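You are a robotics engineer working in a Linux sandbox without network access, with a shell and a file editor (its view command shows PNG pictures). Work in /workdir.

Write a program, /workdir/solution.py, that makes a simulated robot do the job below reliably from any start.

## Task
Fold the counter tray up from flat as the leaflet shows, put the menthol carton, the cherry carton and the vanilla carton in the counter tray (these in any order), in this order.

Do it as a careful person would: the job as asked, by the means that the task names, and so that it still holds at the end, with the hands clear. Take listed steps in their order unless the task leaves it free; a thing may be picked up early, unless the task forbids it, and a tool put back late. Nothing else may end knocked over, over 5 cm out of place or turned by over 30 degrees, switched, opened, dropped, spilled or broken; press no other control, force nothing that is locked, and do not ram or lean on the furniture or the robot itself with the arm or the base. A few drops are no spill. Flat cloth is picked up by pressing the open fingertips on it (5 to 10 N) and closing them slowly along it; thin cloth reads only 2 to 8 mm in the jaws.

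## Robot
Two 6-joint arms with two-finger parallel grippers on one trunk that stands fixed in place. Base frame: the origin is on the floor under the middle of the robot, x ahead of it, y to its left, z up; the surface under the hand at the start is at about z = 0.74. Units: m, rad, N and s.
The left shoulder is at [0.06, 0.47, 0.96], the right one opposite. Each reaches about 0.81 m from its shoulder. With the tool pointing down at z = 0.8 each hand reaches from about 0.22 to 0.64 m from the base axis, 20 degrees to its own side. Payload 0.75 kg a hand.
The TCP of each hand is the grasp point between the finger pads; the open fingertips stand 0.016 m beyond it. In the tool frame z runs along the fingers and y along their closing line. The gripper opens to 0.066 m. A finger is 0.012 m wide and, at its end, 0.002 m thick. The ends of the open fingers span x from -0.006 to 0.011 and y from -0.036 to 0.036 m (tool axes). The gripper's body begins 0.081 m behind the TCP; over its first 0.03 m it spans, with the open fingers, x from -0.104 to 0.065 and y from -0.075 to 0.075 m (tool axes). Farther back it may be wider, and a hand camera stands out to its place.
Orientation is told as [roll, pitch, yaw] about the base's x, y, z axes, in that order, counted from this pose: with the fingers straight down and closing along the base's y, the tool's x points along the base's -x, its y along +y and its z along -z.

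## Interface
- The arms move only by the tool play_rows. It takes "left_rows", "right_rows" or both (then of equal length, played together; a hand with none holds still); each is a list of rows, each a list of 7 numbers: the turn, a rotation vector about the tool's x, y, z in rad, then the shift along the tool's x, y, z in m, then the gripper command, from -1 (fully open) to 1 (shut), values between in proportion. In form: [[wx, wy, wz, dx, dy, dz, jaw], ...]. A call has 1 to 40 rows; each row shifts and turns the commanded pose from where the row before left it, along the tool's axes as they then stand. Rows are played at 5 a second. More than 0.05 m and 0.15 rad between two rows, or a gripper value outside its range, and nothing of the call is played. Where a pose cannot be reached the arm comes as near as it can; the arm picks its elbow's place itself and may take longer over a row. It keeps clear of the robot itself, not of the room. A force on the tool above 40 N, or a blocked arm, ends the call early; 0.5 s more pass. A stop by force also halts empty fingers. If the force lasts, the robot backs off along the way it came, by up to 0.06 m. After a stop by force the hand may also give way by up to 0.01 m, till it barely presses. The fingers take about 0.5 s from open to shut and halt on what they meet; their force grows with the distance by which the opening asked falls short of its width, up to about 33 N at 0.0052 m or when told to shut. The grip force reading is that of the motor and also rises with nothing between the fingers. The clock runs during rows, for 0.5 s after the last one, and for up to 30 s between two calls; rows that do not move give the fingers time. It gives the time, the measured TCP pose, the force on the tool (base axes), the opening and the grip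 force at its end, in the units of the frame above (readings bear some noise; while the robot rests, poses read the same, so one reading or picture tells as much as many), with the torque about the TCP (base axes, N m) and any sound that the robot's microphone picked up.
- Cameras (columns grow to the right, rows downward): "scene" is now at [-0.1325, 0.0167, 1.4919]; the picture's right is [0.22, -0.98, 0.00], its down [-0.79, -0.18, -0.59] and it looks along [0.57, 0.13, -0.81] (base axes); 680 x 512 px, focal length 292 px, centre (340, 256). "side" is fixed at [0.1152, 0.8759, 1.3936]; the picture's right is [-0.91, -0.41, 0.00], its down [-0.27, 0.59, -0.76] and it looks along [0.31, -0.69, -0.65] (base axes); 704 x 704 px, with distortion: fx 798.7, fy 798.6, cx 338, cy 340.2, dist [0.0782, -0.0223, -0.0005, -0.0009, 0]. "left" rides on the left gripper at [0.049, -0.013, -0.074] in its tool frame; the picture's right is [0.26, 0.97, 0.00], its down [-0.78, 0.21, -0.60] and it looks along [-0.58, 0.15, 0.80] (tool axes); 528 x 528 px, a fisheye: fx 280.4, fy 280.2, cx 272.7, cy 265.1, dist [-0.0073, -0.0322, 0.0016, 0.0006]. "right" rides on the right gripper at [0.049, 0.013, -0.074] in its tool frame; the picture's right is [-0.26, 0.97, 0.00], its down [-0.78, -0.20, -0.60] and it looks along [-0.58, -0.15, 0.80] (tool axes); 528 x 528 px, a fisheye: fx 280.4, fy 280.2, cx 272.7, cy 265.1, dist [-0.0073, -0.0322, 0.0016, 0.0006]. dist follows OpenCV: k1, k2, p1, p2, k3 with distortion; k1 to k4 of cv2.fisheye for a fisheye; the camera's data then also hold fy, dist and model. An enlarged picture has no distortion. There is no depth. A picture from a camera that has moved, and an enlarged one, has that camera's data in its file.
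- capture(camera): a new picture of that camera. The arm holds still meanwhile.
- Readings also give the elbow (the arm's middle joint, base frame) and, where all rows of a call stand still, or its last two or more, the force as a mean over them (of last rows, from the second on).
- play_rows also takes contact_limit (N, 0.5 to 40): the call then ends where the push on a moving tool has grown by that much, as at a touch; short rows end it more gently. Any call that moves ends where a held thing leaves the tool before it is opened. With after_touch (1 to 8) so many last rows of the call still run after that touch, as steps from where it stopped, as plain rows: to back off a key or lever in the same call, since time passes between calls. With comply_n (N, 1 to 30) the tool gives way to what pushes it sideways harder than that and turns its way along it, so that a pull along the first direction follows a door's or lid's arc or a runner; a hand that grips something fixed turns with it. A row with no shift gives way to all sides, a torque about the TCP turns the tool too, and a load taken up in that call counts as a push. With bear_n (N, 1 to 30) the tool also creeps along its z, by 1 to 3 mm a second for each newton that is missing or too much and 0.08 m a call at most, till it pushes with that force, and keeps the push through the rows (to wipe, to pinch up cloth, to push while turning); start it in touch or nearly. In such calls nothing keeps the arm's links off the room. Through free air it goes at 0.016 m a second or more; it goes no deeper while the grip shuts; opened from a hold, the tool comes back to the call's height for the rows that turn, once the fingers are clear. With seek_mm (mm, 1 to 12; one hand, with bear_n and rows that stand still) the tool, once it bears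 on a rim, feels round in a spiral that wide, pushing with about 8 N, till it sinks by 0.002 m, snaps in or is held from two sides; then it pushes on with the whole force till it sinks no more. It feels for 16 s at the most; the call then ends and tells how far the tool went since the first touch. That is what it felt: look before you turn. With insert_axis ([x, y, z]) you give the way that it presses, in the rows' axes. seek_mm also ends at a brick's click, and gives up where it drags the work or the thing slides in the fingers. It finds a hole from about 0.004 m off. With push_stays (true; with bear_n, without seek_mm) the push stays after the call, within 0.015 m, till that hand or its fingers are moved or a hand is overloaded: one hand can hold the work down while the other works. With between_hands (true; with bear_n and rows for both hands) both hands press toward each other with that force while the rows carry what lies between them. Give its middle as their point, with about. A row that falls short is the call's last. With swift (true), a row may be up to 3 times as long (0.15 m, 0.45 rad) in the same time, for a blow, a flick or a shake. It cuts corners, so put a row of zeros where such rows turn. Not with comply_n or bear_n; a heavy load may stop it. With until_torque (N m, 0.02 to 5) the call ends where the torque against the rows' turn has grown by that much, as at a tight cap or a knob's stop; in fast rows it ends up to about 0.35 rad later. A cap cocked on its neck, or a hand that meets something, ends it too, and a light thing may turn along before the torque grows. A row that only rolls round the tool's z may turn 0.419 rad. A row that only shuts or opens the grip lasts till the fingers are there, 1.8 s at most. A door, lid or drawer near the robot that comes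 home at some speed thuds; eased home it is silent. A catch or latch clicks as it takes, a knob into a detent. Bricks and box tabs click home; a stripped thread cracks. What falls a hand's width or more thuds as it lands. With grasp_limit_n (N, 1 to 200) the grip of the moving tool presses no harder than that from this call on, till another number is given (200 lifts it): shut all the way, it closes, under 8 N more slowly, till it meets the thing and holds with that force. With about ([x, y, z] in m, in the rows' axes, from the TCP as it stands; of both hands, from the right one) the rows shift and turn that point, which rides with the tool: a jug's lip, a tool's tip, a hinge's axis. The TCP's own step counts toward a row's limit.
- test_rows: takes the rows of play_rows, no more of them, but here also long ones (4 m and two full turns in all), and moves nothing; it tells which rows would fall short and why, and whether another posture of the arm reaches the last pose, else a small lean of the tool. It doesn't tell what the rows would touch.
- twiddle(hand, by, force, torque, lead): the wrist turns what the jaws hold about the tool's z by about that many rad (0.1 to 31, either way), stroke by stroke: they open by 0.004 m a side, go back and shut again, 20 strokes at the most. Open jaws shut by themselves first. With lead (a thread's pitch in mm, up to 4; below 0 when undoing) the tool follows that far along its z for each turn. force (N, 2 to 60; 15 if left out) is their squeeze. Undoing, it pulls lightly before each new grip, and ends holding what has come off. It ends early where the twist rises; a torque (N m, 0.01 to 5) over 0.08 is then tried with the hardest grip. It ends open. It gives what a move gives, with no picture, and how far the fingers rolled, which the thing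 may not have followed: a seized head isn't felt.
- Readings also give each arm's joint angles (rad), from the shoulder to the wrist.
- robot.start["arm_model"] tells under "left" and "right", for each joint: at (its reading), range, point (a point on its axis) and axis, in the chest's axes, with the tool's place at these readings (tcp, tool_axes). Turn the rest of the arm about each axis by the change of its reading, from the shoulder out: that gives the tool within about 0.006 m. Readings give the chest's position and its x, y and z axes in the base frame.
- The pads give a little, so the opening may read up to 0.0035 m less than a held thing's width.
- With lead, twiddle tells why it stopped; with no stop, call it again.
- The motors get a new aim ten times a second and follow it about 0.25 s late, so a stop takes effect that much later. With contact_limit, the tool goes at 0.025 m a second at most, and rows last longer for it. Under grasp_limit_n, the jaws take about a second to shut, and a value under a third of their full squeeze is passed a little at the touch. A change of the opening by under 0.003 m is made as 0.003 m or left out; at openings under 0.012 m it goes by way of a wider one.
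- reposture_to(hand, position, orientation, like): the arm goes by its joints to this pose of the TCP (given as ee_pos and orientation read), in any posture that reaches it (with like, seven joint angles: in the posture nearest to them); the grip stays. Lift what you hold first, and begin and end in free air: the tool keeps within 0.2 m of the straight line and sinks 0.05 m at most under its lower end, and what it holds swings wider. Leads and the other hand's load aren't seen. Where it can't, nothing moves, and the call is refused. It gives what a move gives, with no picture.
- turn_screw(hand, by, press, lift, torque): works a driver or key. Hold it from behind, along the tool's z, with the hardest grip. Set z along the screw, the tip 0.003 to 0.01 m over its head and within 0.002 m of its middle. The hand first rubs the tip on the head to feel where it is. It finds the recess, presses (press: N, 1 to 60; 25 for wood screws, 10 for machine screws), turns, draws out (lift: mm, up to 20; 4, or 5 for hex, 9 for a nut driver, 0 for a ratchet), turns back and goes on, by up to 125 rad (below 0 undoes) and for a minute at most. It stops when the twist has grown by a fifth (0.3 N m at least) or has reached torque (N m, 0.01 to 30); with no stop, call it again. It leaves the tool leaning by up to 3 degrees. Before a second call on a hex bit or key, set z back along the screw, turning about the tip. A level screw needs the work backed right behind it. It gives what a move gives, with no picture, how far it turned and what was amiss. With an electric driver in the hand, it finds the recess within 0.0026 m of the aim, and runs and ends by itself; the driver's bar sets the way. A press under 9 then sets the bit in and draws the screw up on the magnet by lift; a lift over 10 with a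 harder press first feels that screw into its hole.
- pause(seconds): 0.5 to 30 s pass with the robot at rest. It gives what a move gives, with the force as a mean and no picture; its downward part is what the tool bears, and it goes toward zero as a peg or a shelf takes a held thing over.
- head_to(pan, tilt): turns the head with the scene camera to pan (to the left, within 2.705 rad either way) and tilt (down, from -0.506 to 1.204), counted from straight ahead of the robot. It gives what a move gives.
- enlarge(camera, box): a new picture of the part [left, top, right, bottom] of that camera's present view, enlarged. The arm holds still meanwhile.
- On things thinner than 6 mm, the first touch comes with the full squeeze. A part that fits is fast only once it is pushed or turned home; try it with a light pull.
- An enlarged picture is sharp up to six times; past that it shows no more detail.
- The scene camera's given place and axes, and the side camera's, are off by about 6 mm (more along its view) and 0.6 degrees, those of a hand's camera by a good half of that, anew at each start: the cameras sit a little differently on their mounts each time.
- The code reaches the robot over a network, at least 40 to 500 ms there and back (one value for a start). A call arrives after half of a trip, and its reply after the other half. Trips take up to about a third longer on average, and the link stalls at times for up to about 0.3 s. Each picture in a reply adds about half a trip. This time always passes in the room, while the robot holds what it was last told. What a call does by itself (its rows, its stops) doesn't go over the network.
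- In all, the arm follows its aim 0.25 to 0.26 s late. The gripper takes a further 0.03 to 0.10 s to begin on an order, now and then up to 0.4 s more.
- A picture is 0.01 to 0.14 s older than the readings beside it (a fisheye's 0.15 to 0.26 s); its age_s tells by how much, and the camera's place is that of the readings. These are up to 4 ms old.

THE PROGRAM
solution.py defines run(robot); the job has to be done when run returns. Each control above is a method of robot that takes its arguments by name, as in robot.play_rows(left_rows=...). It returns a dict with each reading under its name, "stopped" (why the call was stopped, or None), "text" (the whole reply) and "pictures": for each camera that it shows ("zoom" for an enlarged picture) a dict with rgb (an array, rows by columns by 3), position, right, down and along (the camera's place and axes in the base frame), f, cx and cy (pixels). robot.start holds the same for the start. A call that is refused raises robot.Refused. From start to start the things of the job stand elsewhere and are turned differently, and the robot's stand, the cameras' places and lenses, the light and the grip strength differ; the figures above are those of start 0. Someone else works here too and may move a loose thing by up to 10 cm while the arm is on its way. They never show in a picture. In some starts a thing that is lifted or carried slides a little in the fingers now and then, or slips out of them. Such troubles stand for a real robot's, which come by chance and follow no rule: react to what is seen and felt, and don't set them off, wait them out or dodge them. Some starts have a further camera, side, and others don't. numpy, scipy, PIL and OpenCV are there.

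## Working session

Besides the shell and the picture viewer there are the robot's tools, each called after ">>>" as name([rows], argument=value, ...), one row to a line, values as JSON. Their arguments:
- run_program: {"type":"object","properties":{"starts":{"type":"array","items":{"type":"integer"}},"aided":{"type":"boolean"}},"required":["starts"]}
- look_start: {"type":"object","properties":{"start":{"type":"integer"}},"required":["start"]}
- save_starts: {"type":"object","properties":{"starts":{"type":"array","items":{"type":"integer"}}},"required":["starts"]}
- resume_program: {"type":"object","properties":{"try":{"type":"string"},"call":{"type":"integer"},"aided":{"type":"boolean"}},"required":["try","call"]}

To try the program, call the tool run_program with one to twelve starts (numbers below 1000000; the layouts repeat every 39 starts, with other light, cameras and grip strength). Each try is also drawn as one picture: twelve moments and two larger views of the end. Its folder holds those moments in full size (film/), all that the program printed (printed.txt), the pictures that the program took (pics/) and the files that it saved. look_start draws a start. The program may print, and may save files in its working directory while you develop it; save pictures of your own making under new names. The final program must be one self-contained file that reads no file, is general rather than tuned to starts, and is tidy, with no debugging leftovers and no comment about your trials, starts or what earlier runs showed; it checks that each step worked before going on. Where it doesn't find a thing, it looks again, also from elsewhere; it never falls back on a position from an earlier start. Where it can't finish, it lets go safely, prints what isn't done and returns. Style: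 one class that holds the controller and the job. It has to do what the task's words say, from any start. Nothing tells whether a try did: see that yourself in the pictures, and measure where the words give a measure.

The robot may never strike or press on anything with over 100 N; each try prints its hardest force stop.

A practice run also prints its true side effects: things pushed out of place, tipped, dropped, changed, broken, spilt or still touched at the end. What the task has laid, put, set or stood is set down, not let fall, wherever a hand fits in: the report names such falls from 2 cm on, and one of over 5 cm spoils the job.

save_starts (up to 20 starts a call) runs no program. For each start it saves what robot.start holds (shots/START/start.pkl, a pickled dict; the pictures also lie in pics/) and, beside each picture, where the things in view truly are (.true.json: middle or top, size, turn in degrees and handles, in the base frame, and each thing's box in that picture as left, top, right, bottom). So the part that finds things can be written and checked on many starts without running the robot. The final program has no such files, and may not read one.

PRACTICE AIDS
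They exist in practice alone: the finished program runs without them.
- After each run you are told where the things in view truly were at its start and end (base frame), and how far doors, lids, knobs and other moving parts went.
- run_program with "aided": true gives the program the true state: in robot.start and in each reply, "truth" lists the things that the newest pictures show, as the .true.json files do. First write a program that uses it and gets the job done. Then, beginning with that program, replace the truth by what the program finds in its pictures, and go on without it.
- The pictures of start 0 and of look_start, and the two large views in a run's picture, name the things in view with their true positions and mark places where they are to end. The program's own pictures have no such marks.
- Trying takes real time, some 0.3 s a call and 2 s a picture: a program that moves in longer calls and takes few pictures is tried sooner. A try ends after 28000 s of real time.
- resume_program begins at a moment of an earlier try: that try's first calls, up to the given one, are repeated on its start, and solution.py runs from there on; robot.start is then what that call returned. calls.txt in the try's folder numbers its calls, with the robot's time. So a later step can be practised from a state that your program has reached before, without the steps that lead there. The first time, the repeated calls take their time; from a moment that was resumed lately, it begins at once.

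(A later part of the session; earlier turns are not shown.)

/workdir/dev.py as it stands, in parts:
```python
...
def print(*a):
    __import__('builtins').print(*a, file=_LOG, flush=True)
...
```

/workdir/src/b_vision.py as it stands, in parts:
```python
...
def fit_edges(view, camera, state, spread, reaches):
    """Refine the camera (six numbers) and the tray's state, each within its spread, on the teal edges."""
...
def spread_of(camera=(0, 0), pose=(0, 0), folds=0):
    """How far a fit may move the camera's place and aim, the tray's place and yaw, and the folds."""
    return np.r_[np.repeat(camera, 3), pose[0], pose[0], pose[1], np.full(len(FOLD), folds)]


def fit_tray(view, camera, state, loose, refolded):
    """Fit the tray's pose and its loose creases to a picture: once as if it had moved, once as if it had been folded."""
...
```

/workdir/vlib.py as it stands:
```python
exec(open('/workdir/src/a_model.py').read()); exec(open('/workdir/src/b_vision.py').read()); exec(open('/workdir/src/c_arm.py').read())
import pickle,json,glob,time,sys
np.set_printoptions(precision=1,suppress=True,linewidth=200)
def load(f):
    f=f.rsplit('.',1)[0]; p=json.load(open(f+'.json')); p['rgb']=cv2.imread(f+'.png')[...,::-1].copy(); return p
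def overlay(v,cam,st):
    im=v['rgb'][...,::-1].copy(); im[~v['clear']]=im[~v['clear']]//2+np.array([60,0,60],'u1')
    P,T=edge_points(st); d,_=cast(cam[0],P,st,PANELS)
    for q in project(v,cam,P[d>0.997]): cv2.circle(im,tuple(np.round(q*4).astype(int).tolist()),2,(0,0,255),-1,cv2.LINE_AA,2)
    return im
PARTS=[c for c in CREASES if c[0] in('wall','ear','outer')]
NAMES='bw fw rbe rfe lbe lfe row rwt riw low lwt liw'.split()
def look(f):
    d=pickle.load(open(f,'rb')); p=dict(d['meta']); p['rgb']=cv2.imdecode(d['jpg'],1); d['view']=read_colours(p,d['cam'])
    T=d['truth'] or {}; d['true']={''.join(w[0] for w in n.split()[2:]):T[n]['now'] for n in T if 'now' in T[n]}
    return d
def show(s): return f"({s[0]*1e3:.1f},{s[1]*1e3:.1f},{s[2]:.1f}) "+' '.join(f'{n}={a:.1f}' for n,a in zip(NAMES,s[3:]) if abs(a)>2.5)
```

View /workdir/v/a.png

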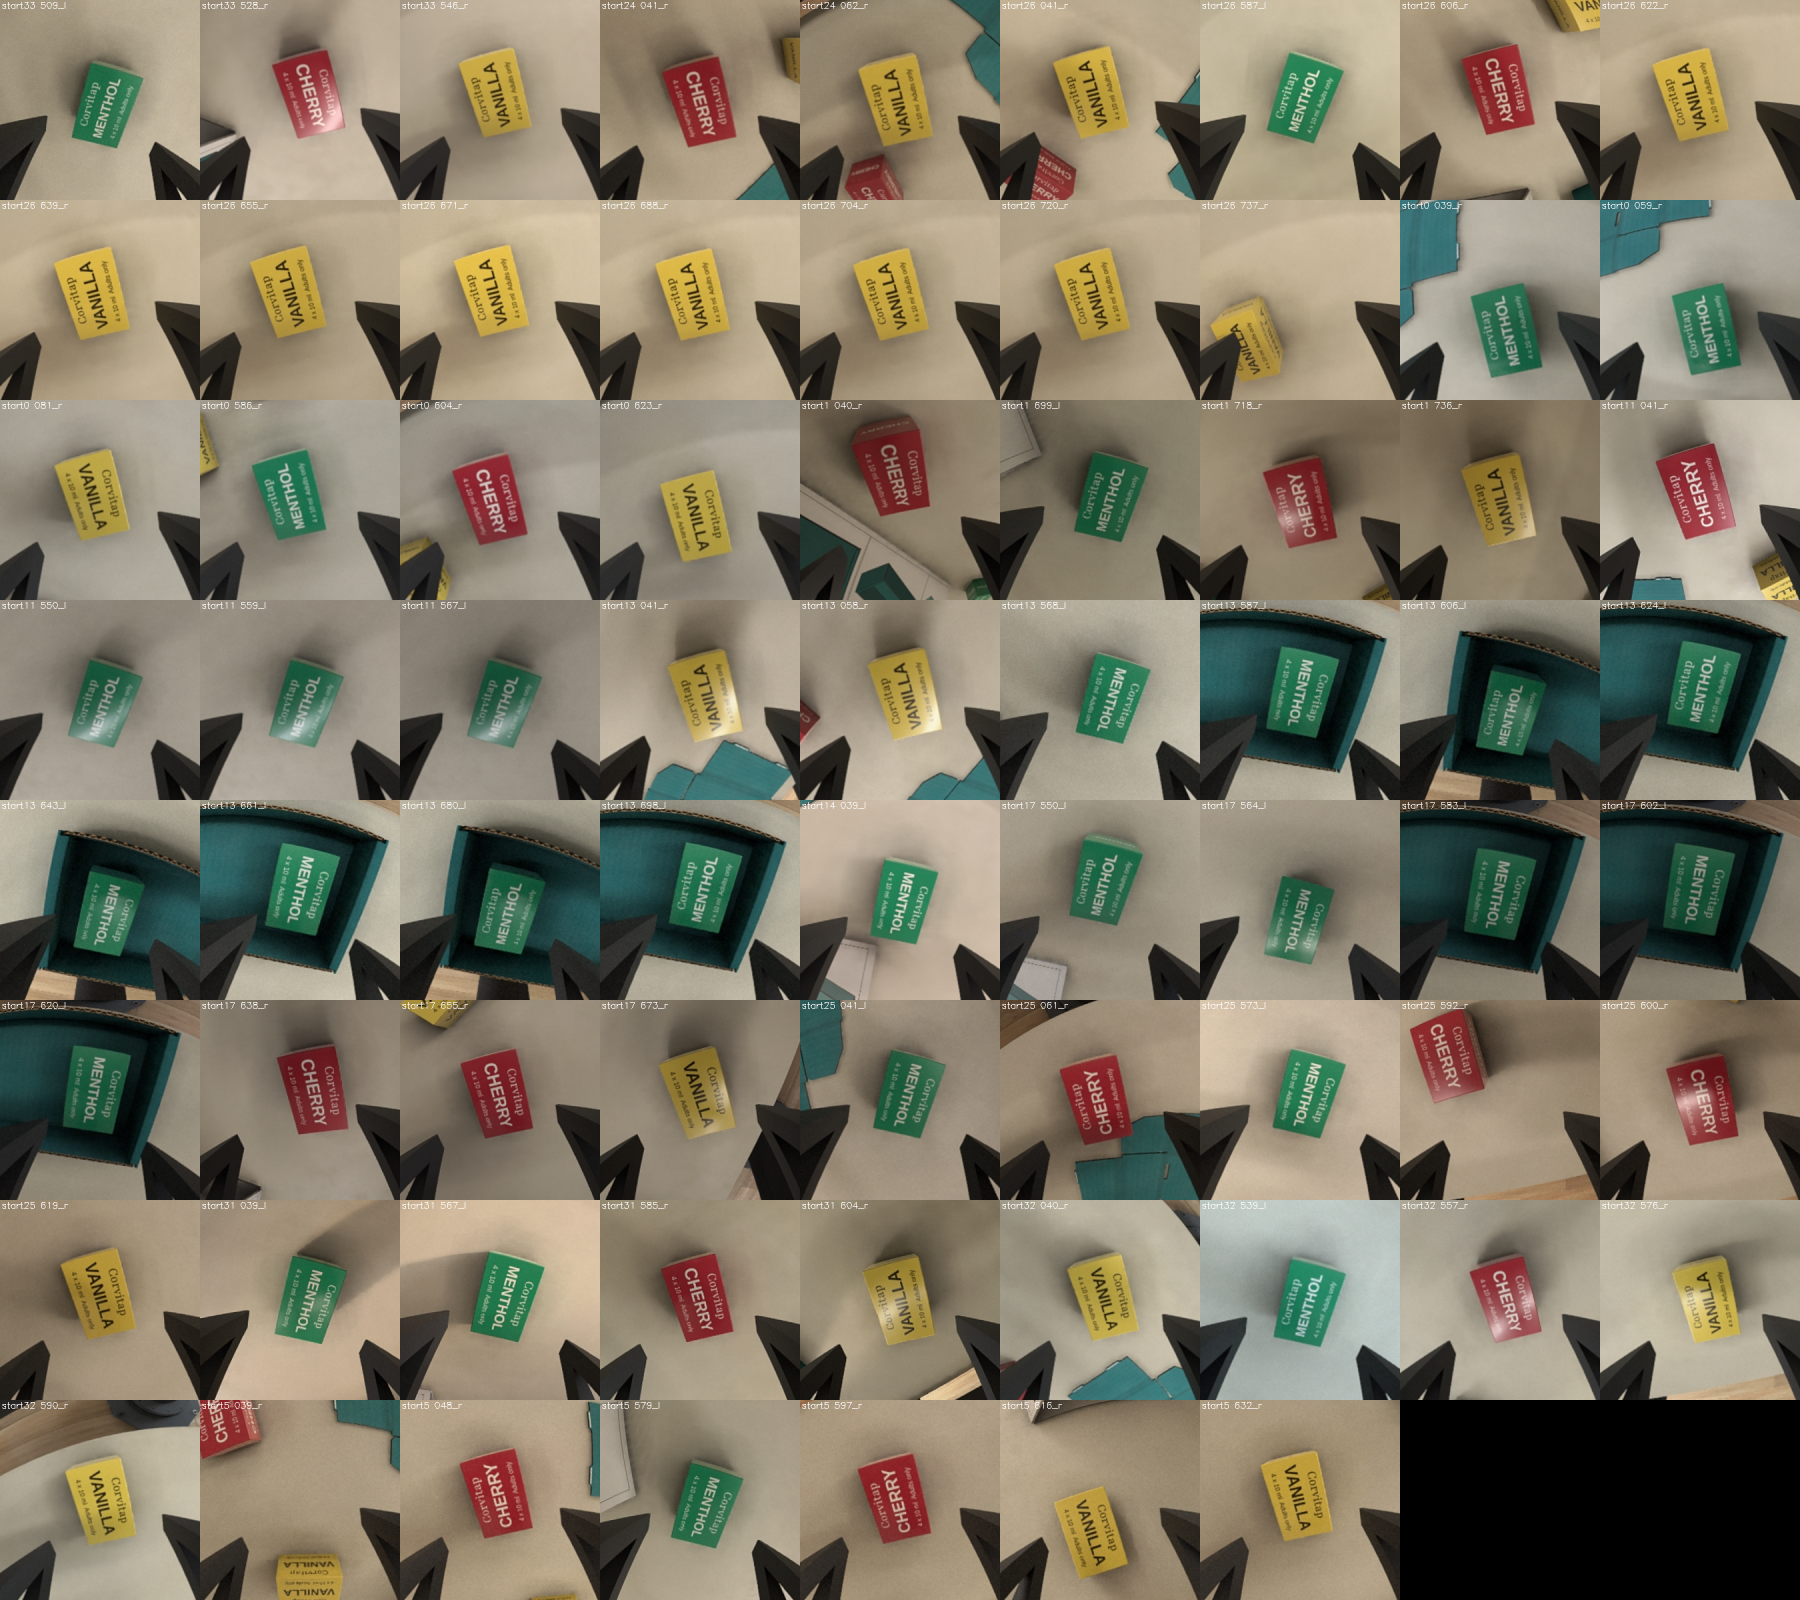

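```bash
cd /workdir; cat > vt3.py <<'E'
from vlib import *
for d in sorted(glob.glob('runs/088_*')+glob.glob('runs/080_*'))[int(sys.argv[1])::2]:
    L=look(d+'/look_9.pkl'); v,cam=L['view'],L['cam']
    f=fit_tray(v,cam,L['before'],set(),True)
    g=fit_edges(v,cam,f.state,spread_of(camera=(0.03,0.05)),(12,8,5,3,3))
    print(d[5:],f.count,round(f.share,2),'| camera free',g.count,round(g.share,2),(g.camera[0]-cam[0])*1e3)
E
(python3 vt3.py 0 > /tmp/a.txt &  python3 vt3.py 1 > /tmp/b.txt; wait); cat /tmp/a.txt /tmp/b.txt | sort -k3 -n | head -14
```

```text
080_start25 117 0.3 | camera free 355 0.94 [ 38.6  10.5 -27.1]
080_start5 138 0.36 | camera free 361 0.94 [  7.1   7.6 -18.6]
088_start30 145 0.38 | camera free 358 0.93 [ 14.5  -4.4 -17.5]
088_start4 170 0.46 | camera free 329 0.89 [  6.5   3.1 -12.1]
088_start38 197 0.51 | camera free 350 0.91 [-22.1   4.6 -10. ]
080_start31 167 0.55 | camera free 280 0.92 [-11.2  -7.2   4.4]
080_start1 170 0.63 | camera free 246 0.91 [ -9.   15.3 -13.6]
088_start11 249 0.65 | camera free 350 0.91 [-14.8   2.5 -13.1]
080_start11 252 0.66 | camera free 350 0.91 [-14.7   2.4 -13. ]
080_start17 264 0.69 | camera free 354 0.92 [  2.3  14.1 -16.4]
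088_start71 266 0.69 | camera free 359 0.93 [-10.4   6.5  -7.9]
080_start19 268 0.7 | camera free 347 0.9 [  2.6   4.6 -10.4]
088_start65 221 0.7 | camera free 293 0.94 [-14.   -3.1 -21.9]
088_start53 205 0.75 | camera free 248 0.92 [ -1.    2.6 -14.5]
```

```bash
cd /workdir; ls; wc -l src/*.py
```

```text
an1.py
an2.py
an3.py
an4.py
an5.py
an6.py
an7.py
cal.pkl
ct.py
ct2.py
ct3.py
ct4.py
ctl.py
dev.py
e1.py
e10.py
e11.py
e12.py
e13.py
e14.py
e15.py
e16.py
e17.py
e18.py
e19.py
e2.py
e20.py
e21.py
e22.py
e23.py
e24.py
e25.py
e26.py
e27.py
e28.py
e29.py
e3.py
e30.py
e31.py
e32.py
e33.py
e34.py
e35.py
e36.py
e37.py
e38.py
e39.py
e4.py
e40.py
e41.py
e42.py
e43.py
e44.py
e45.py
e46.py
e47.py
e48.py
e49.py
e5.py
e6.py
e7.py
e8.py
e9.py
ed1.py
ed2.py
ed3.py
ed4.py
ed5.py
ed6.py
ed7.py
ed8.py
geo.py
hv.pkl
hv.py
kin.py
lastrun.sh
lay.py
lg.sh
lib0.py
mk.py
mk2.py
mont.py
off.py
offj.py
ops.py
ortho.py
patch_log.py
pics
poses.pkl
runs
seg.sh
shots
sm.py
sm2.py
solution.py
src
src_078
src_084
start0
sub.py
summ.py
t1.py
t2.py
t3.py
t4.py
t5.py
t6.py
t7.py
v
vis0.py
vlib.py
vo.py
vt.py
vt2.py
vt3.py
  153 src/a_model.py
  299 src/b_vision.py
  120 src/c_arm.py
  227 src/d_control.py
  156 src/e_sense.py
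  429 src/f_fold.py
  274 src/g_job.py
    2 src/h_main.py
 1660 total
```

```bash
cd /workdir; cat src/e_sense.py
```

```text
    # -- Looking ------------------------------------------------------------------------------

    def at(self, u, v, z):
        return lying(self.tray)[0] + self.way(u, v, z)

    def way(self, u, v, z=0):
        return spin(Z, self.tray[2]) @ [u, v, z]

    def angle(self, *crease):
        return self.tray[FOLD[crease]]

    def head_view(self, centre, half):
        """An enlarged picture from the head of a rectangle on the table, and its calibrated camera."""
        camera = moved(camera_of(self.scene), self.scene_change)
        pixels = project(self.scene, camera, table_grid(centre, half, 0.01).reshape(-1, 3))
        size = np.array(self.scene['rgb'].shape[1::-1])
        box = size * min((np.ptp(pixels, axis=0) / size).max(), 1)
        corner = np.clip((pixels.min(0) + pixels.max(0) - box) / 2, 0, size - box)
        reply = self.call('enlarge', camera='scene', box=np.r_[corner, corner + box].astype(int).tolist())
        return read_colours(reply['pictures']['zoom'], camera), camera

    def hand_camera(self, side, q, offsets, mount_change):
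        position, axes = forward(side, q + offsets)[:2]
        mount = moved(self.arms[side].mount, mount_change)
        return position + axes @ mount[0], axes @ mount[1]

    def hand_view(self, side):
        arm = self.arms[side]
        picture = self.call('capture', camera=HAND[side])['pictures'][HAND[side]]
        camera = self.hand_camera(side, arm.q, arm.offsets, arm.mount_change)
        return read_colours(picture, camera), camera

    def on_table(self, point, margin=0.):
        cell = np.round((point[:2] - self.table.grid[0, 0, :2]) / self.table.step).astype(int)
        return (cell >= 0).all() and (cell < self.table.room.shape).all() and self.table.room[tuple(cell)] > margin

    def survey(self):
        """Park the hands, map the table, and find the cartons and the tray."""
        self.park()
        view, camera = self.head_view((0.52, 0), (0.28, 0.6))
        self.table = map_table(view, camera)
        grid = table_grid((0.52, 0), (0.32, 0.66), 0.002)
        found = {name: find_carton(view, camera, grid, name, self.on_table) for name in CARTON_COLOURS}
        self.cartons.update({name: pose for name, pose in found.items() if pose is not None})
        self.unseen = [name for name, pose in found.items() if pose is None]
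        if self.tray is None or not self.look_at_tray(True):
            folds = np.zeros(len(FOLD)) if self.tray is None else self.tray[3:]
            self.tray = search_tray(view, camera, np.r_[0.42, 0, 90, folds], (0.25, 0.5), np.arange(0, 180, 4))
            if not self.look_at_tray(True):
                raise RuntimeError('the tray was not found')

    def look_at_tray(self, folds_too=False):
        """Follow the tray from where it was, and tell whether the picture bears the result out."""
        centre = self.tray
        for _ in range(2):
            view, camera = self.head_view(centre[:2] + [0.02, 0], (0.16, 0.27))
            fit = fit_tray(view, camera, np.r_[centre[:3], self.tray[3:]], self.loose, folds_too)
            if np.linalg.norm(fit.state[:2] - centre[:2]) < 0.04:
                break
            centre = fit.state
        if fit.share < 0.6:
            return False
        self.tray, self.last_view = fit.state, (view, camera)
        return True

    def follow_tray(self, within=0.012):
        """Look again in the course of a step, which can go on only if the tray has hardly moved."""
        before = self.tray
        if not self.look_at_tray():
            raise RuntimeError('the tray is not to be seen')
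        if np.linalg.norm(self.tray[:2] - before[:2]) > within or abs(self.tray[2] - before[2]) > 6:
            raise RuntimeError('the tray has been moved')

    # -- Calibrating --------------------------------------------------------------------------

    def wake(self):
        """Measure how the hands' cameras sit, and turn the head to the table."""
        for side, arm in self.arms.items():
            picture = self.robot.start['pictures'][HAND[side]]
            position, axes = forward(side, arm.q)[:2]
            lens = camera_of(picture)
            arm.mount = (lens[0] - position) @ axes, axes.T @ lens[1]
            arm.mount_change, information = fit_mount(picture, arm.gap, arm.mount)
            arm.mount_prior = arm.mount_change, np.linalg.cholesky(information).T
            arm.aim = self.here(side, OPEN)
            self.take_stock(side)
            self.anchor(side)
        self.call('head_to', pan=0, tilt=0.95)
        self.scene = self.call('capture', camera='scene')['pictures']['scene']

    def sight(self, side, view, camera):
        """Keep where a camera (side 0 is the head's) stands to the flat blank, if it sees enough of it."""
        fit = fit_edges(view, camera, self.tray, spread_of(camera=(0.03, 0.05)), (30, 20, 12, 8, 5, 3, 3))
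        if fit.count > 80 and fit.share > 0.6:
            floor = np.repeat((0.001, 0.004) if side else (1e-4, 1e-4), 3)
            covariance = 4 * np.linalg.inv(fit.information) + np.diag(floor ** 2)
            self.sightings.append(SimpleNamespace(
                side=side, q=self.arms[side].q if side else None, camera=fit.camera, tray=self.tray[:3].copy(),
                placement=len(self.placements) - 1, weights=np.linalg.cholesky(np.linalg.inv(covariance)).T))

    def adjust(self):
        """Find the joints' offsets, the cameras' mounts and the blank's places that agree with all sightings."""
        def unpack(x):
            return {1: (x[:6], x[6:12]), -1: (x[12:18], x[18:24])}, x[24:30], x[30:].reshape(-1, 3)

        def misses(x):
            arms, scene, placements = unpack(x)
            terms = [scene / np.repeat((0.01, 0.012), 3)]
            for side, (offsets, mount) in arms.items():
                expected, weights = self.arms[side].mount_prior
                terms += [offsets / np.repeat((0.015, 0.04), 3), weights @ (mount - expected)]
            for seen in self.sightings:
                position, axes = (self.hand_camera(seen.side, seen.q, *arms[seen.side]) if seen.side
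                                  else moved(camera_of(self.scene), scene))
                origin, frame = lying(seen.tray)
                placement = placements[seen.placement]
                position, axes = origin + frame @ local(placement, position), spin(Z, seen.tray[2] - placement[2]) @ axes
                terms.append(seen.weights @ np.r_[position - seen.camera[0], rotvec_of(axes @ seen.camera[1].T)])
            return np.concatenate(terms)

        start = np.concatenate([part for arm in self.arms.values() for part in (arm.offsets, arm.mount_change)]
                               + [self.scene_change, *self.placements])
        result = least_squares(misses, start, loss='soft_l1', f_scale=2.5, x_scale='jac', max_nfev=15)
        arms, self.scene_change, placements = unpack(result.x)
        self.placements, self.tray[:3] = list(placements), placements[-1]
        for side, arm in self.arms.items():
            arm.offsets, arm.mount_change = arms[side]
            arm.aim = self.here(side)

    def calibrate(self, stage, count):
        """Look at the flat blank from this many poses of each hand, and fit the arms and the cameras to that."""
        kept = len(self.sightings)
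        self.placements.append(self.tray[:3].copy())
        self.sight(0, *self.last_view)
        for aside, back, height, yaw, outward, backward in VIEWS[:count]:
            points = {}
            for side in SIGNS:
                tip = [np.clip(self.tray[0] - back, 0.3, 0.42), side * np.clip(side * self.tray[1] + aside, 0, 0.5), TABLE + height]
                point = aim(np.array(tip), spin(-side * X, outward) @ spin(-Y, backward) @ spin(-side * Z, yaw) @ DOWN, OPEN)
                if self.is_clear(side, point):
                    points[side] = point
            if points:
                self.travel(points)
                for side in points:
                    self.sight(side, *self.hand_view(side))
                self.adjust()
        self.park()
        try:
            self.follow_tray(within=0.004)
        except RuntimeError:
            del self.sightings[kept:]
            raise
        if not all(sum(seen.side == side for seen in self.sightings) >= 2 for side in SIGNS):
            raise RuntimeError('a hand saw too little of the blank')
        self.done.add(stage)
```

```bash
cd /workdir; cat src/d_control.py
```

```text
# ---------------------------------------------------------------------------------------------
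# The job

# Poses from which a hand looks at the blank: to its side and towards the robot from the blank's middle, height,
# turn of the nose inward, lean outward and lean towards the robot.
VIEWS = ((0.2, 0.04, 0.18, 75, 5, 0), (0.18, 0.07, 0.14, 35, 15, 10), (0.17, -0.02, 0.1, 90, 22, -10),
         (0.17, 0.05, 0.11, 0, 10, 0), (0.2, 0, 0.08, 0, 35, 0), (0.13, 0.05, 0.07, -45, 12, -10),
         (0.12, -0.03, 0.08, -90, 12, 15), (0.12, 0, 0.08, -90, 25, 0), (0.14, 0.04, 0.07, 85, 10, 8))
UPRIGHT = 88
SLOT_PITCH = 0.064
GRIP_HEIGHT, GRIP_FORCE = 0.025, 18
MOST_TRIES = 8


class TrayJob:
    """The controller of the two arms, and the job. A step that goes wrong raises RuntimeError."""

    def __init__(self, robot):
        self.robot = robot
        self.arms = {side: SimpleNamespace(
            offsets=np.zeros(6), load=np.zeros(6), bias=np.c_[[0, 0, 0, 3e-3, 2e-3, -2e-3], np.zeros(6)],
            doubt=np.array([np.diag(pair) ** 2 * 1e-6 for pair in ((2, 1), (3, 2), (3, 1.5), (3, 1), (3, 1), (4, 1))]),
            grips=None) for side in SIGNS}
        self.heard = ''
        self.note(robot.start)
        self.scene, self.scene_change = None, np.zeros(6)
        self.sightings, self.placements = [], []
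        self.tray, self.bench, self.table, self.last_view = None, None, None, None
        self.loose = set()  # the creases that may stand at any angle: worked on, and not yet locked
        self.cartons, self.unseen = {}, []
        self.missed, self.dropped = set(), set()  # cartons that a hand's camera did not find, or that left the hand
        self.done, self.tries, self.wall_bias = set(), Counter(), {sv: 0 for sv in SIGNS}

    # -- Moving the arms ----------------------------------------------------------------------

    def note(self, reply):
        if 'left_ee_pos' in reply:
            for side, arm in self.arms.items():
                hand = HAND[side]
                axes = Rotation.from_euler('xyz', reply[hand + '_orientation']).as_matrix() @ DOWN
                q = inverse(side, np.array(reply[hand + '_ee_pos']), axes)
                arm.q = np.delete(reply[hand + '_joint angles'], 2) if q is None else q
                arm.gap, arm.push = reply[hand + '_finger_gap'], reply[hand + '_force'][2]
        self.heard += ' '.join(row for row in reply['text'].split('\n') if row.startswith('heard'))
        return reply

    def call(self, control, **arguments):
        try:
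            return self.note(getattr(self.robot, control)(**arguments))
        except self.robot.Refused as refusal:
            raise RuntimeError(f'{control} was refused ({refusal})') from None

    def here(self, side, gap=None, finger=0 * Z):
        """The waypoint at which the hand truly is."""
        arm = self.arms[side]
        position, axes = forward(side, arm.q + arm.offsets)[:2]
        point = aim(0 * Z, axes, arm.aim.gap if gap is None else gap, finger)
        return varied(point, position - point.position)

    def give(self, side, q, torques):
        """How far each joint sags under these torques, and the half width of its friction band."""
        bias = self.arms[side].bias
        return (np.array([7, 2.8, 2.2, 9, 8, 30]) * torques * 1e-3 + bias[:, 0],
                (np.array([3, 10, 3, 3, 4, 3]) + np.array([1, 1.3, 1.1, 1, 1, 0]) * np.abs(torques)) * 1e-3 + bias[:, 1])

    def plan(self, side, path, free):
        """Joint commands that lead the soft joints along a path, allowing for sag, friction and pushes."""
        arm = self.arms[side]
        goals = [inverse(side, point.position, point.axes) for point in path]
        if any(goal is None or (np.abs(goal - np.clip(goal, *JOINT_RANGE)) > 0.01).any() for goal in goals):
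            raise RuntimeError(f'the {HAND[side]} hand cannot reach that far')
        q, commands = arm.q if free else arm.goal, [arm.command]
        arm.run, arm.travel = np.zeros(6), 0
        for point, goal in zip(path, np.array(goals) - arm.offsets):
            weight, load = joint_torques(side, goal, point.force, point.tip - point.position)
            sag, friction = self.give(side, goal, weight + load)
            move = np.where(np.abs(goal - q) > 4e-4, goal - q, (load - arm.load) * 1e-3)
            moving = np.abs(move) > 4e-4
            arm.run = np.where(moving, move + arm.run * (move * arm.run > 0), arm.run)
            arm.travel += np.abs(move).max()
            q = np.where(moving, goal, q)
            resting = np.clip(commands[-1], q + sag - friction, q + sag + friction)
            commands.append(np.clip(np.where(moving, q + sag + np.sign(move) * friction, resting), *JOINT_RANGE))
            arm.load, arm.goal = load, goal
        return commands

    def learn(self, side):
        """Kalman update of each joint's sag and friction from where a move through free air has ended."""
        arm = self.arms[side]
        sag, friction = self.give(side, arm.q, joint_torques(side, arm.q)[0])
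        misses = arm.command - arm.q - sag - np.sign(arm.run) * friction
        arm.doubt[:, 0, 0] += min(arm.travel, 1) * 0.003 ** 2
        for joint in np.flatnonzero((np.abs(arm.run) > 0.012) & (np.abs(misses) < 0.02)):
            row, doubt = np.array([1, np.sign(arm.run[joint])]), arm.doubt[joint]
            gain = doubt @ row / (row @ doubt @ row + 0.002 ** 2)
            arm.bias[joint] += gain * misses[joint]
            doubt -= np.outer(gain, row @ doubt)

    def play(self, paths, free=False, **options):
        """Move the hands along their waypoints together; free tells that they touch nothing on the way."""
        count = max(map(len, paths.values()))
        paths = {side: list(path) + [path[-1]] * (count - len(path)) for side, path in paths.items()}
        commands = {side: self.plan(side, path, free) for side, path in paths.items()}
        poses = {side: [forward(side, q)[:2] for q in commands[side]] for side in paths}
        steps = []
        for k in range(count):
            parts = max(len(between(*pose[k:k + 2], 0.049, 0.148)) for pose in poses.values())
            steps += [(k, part / parts, (part + 1) / parts) for part in range(parts)]

        def pose_at(side, k, share):
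            (start, axes), (end, last) = poses[side][k:k + 2]
            return start + (end - start) * share, axes @ turn(rotvec_of(axes.T @ last) * share)

        def row(side, k, first, last):
            (start, axes), (end, turned) = pose_at(side, k, first), pose_at(side, k, last)
            jaw = np.clip(1 - 2 * paths[side][k].gap / OPEN, -1, 1)
            return np.r_[rotvec_of(axes.T @ turned), (end - start) @ axes, jaw].tolist()

        for first in range(0, len(steps), 40):
            batch = steps[first:first + 40]
            rows = {HAND[side] + '_rows': [row(side, *step) for step in batch] for side in paths}
            reply = self.call('play_rows', **rows, **options)
            for side in paths:
                k = batch[-1][0]
                self.arms[side].command, self.arms[side].aim = commands[side][k + 1], paths[side][k]
            if reply['stopped'] or 'out of reach' in reply['text']:
                return self.go_on(reply, paths, batch, free)
        for side in paths if free else ():
            self.learn(side)

    def go_on(self, reply, paths, batch, free):
        """After a stop: finish the move if a card merely yielded in the jaws, else give the step up."""
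        aims = {side: [arm.aim] for side, arm in self.arms.items()}
        for side in SIGNS:
            self.take_stock(side)
        for side in SIGNS:
            self.anchor(side)
        row = re.search(r'stopped in row (\d+)', reply['text'])
        carrying = any(arm.grips == 'carton' for arm in self.arms.values())
        if carrying or not row or 'left the tool' not in str(reply['stopped']):
            raise RuntimeError(f'the move was stopped ({reply["stopped"] or "out of reach"})')
        k = batch[min(int(row[1]), len(batch) - 1)][0]
        self.play({**aims, **{side: path[k:] for side, path in paths.items()}}, free)

    def take_stock(self, side):
        """Go on from the measured pose when the arm's command is no longer known."""
        arm = self.arms[side]
        arm.command = arm.q + self.give(side, arm.q, joint_torques(side, arm.q)[0])[0]
        arm.goal, arm.load, arm.aim = arm.q, np.zeros(6), self.here(side)

    def anchor(self, side):
        """Rows are relative, so set the arm's command outright now and then."""
        command = np.clip(self.arms[side].command, *JOINT_RANGE)
        position, axes = forward(side, command)[:2]
        self.call('reposture_to', hand=HAND[side], position=position.tolist(), like=np.insert(command, 2, 0).tolist(),
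                  orientation=Rotation.from_matrix(axes @ DOWN).as_euler('xyz').tolist())

    def go(self, side, point, step=0.015, free=True):
        self.play({side: line(self.arms[side].aim, point, step)}, free)

    def way_to(self, side, point):
        """Up to a height that clears everything on the table, across, and down to the waypoint."""
        flaps = [] if self.tray is None else [self.angle('outer', su) for su in SIGNS]
        height = TABLE + (0.15 if any(15 < flap < 80 for flap in flaps) else 0.1)
        start = self.arms[side].aim
        up, over = (varied(p, Z * max(height - p.position[2], 0), force=0 * Z) for p in (start, point))
        return line(start, up, 0.025) + swing(side, up, over) + line(over, point, 0.025)

    def travel(self, points):
        self.play({side: self.way_to(side, point) for side, point in points.items()}, free=True)

    def lift(self, sides, height=0.08):
        """Take the pressure off and raise the hands straight up."""
        paths = {}
        for side in sides:
            eased = varied(self.arms[side].aim, 0.002 * Z, force=0 * Z)
            paths[side] = [eased] + line(eased, varied(eased, height * Z))
        self.play(paths)

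    def park(self):
        """Both hands to where they hide nothing from the head's camera."""
        self.travel({side: aim(np.array([0.36, 0.46 * side, 0.96]), DOWN, OPEN) for side in SIGNS})
        for side in SIGNS:
            self.anchor(side)

    def press(self, points, force):
        """Lower the fingertips from just above these waypoints and bear down there."""
        points = {side: varied(point, Z * TIP_WIDTH / 2 * abs(point.axes[2, 0])) for side, point in points.items()}
        self.play({side: line(self.arms[side].aim, varied(point, 0.009 * Z), 0.012) for side, point in points.items()}, True)
        self.play({side: [varied(point, z * Z) for z in (0.005, 0.002, 0)] for side, point in points.items()})
        holds = {side: self.here(side) for side in points}
        asked = dict.fromkeys(points, force)
        for side in points:
            self.arms[side].goal = self.arms[side].q
        for shares in ((0.5, 1), (1,), (1,)):
            self.play({side: [varied(holds[side], force=-Z * asked[side] * k) for k in shares] for side in points})
            if all(self.arms[side].push > force - 2 for side in points):
                return
            for side in points:
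                asked[side] = min(asked[side] + max(force - self.arms[side].push, 0), force + 12)
        if any(self.arms[side].push < force / 2 for side in points):
            raise RuntimeError('the fingers found nothing to press on')

    def braced(self, side):
        """The hand's present hold, as a function of a further force that it is to withstand."""
        hold = self.arms[side].aim
        return lambda against=0 * Z: varied(hold, force=hold.force - against)

    def is_clear(self, side, point, but=None):
        """Whether the hand reaches this waypoint and keeps off the robot's platform, the stand and the cartons."""
        points = hull(point)
        if not reachable(side, point) or ((points[:, 0] < 0.185) & (points[:, 2] < 0.89)).any():
            return False
        if points[-len(BODY):, 2].min() < TABLE + 0.06 or self.stand_gap(points).min() < 0.012:
            return False
        return not any((np.abs(local(pose, points)) < CARTON * [0.5, 0.5, 1] + 0.004).all(1).any()
                       for name, pose in self.cartons.items() if name != but)

    def stand_gap(self, points):
        """Distance of points from the leaflet's stand, a board that leans back from its front edge."""
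        if self.table is None or self.table.stand is None:
            return np.ones(len(points))
        ends = self.table.stand
        along = unit(ends[1] - ends[0])
        beside, behind, above = ((points - ends.mean(0)) @ np.c_[along, np.cross(along, Z), Z]).T
        return np.max([np.abs(beside) - np.linalg.norm(ends[1] - ends[0]) / 2, 0.4 * above - behind, above - 0.27], 0)
```

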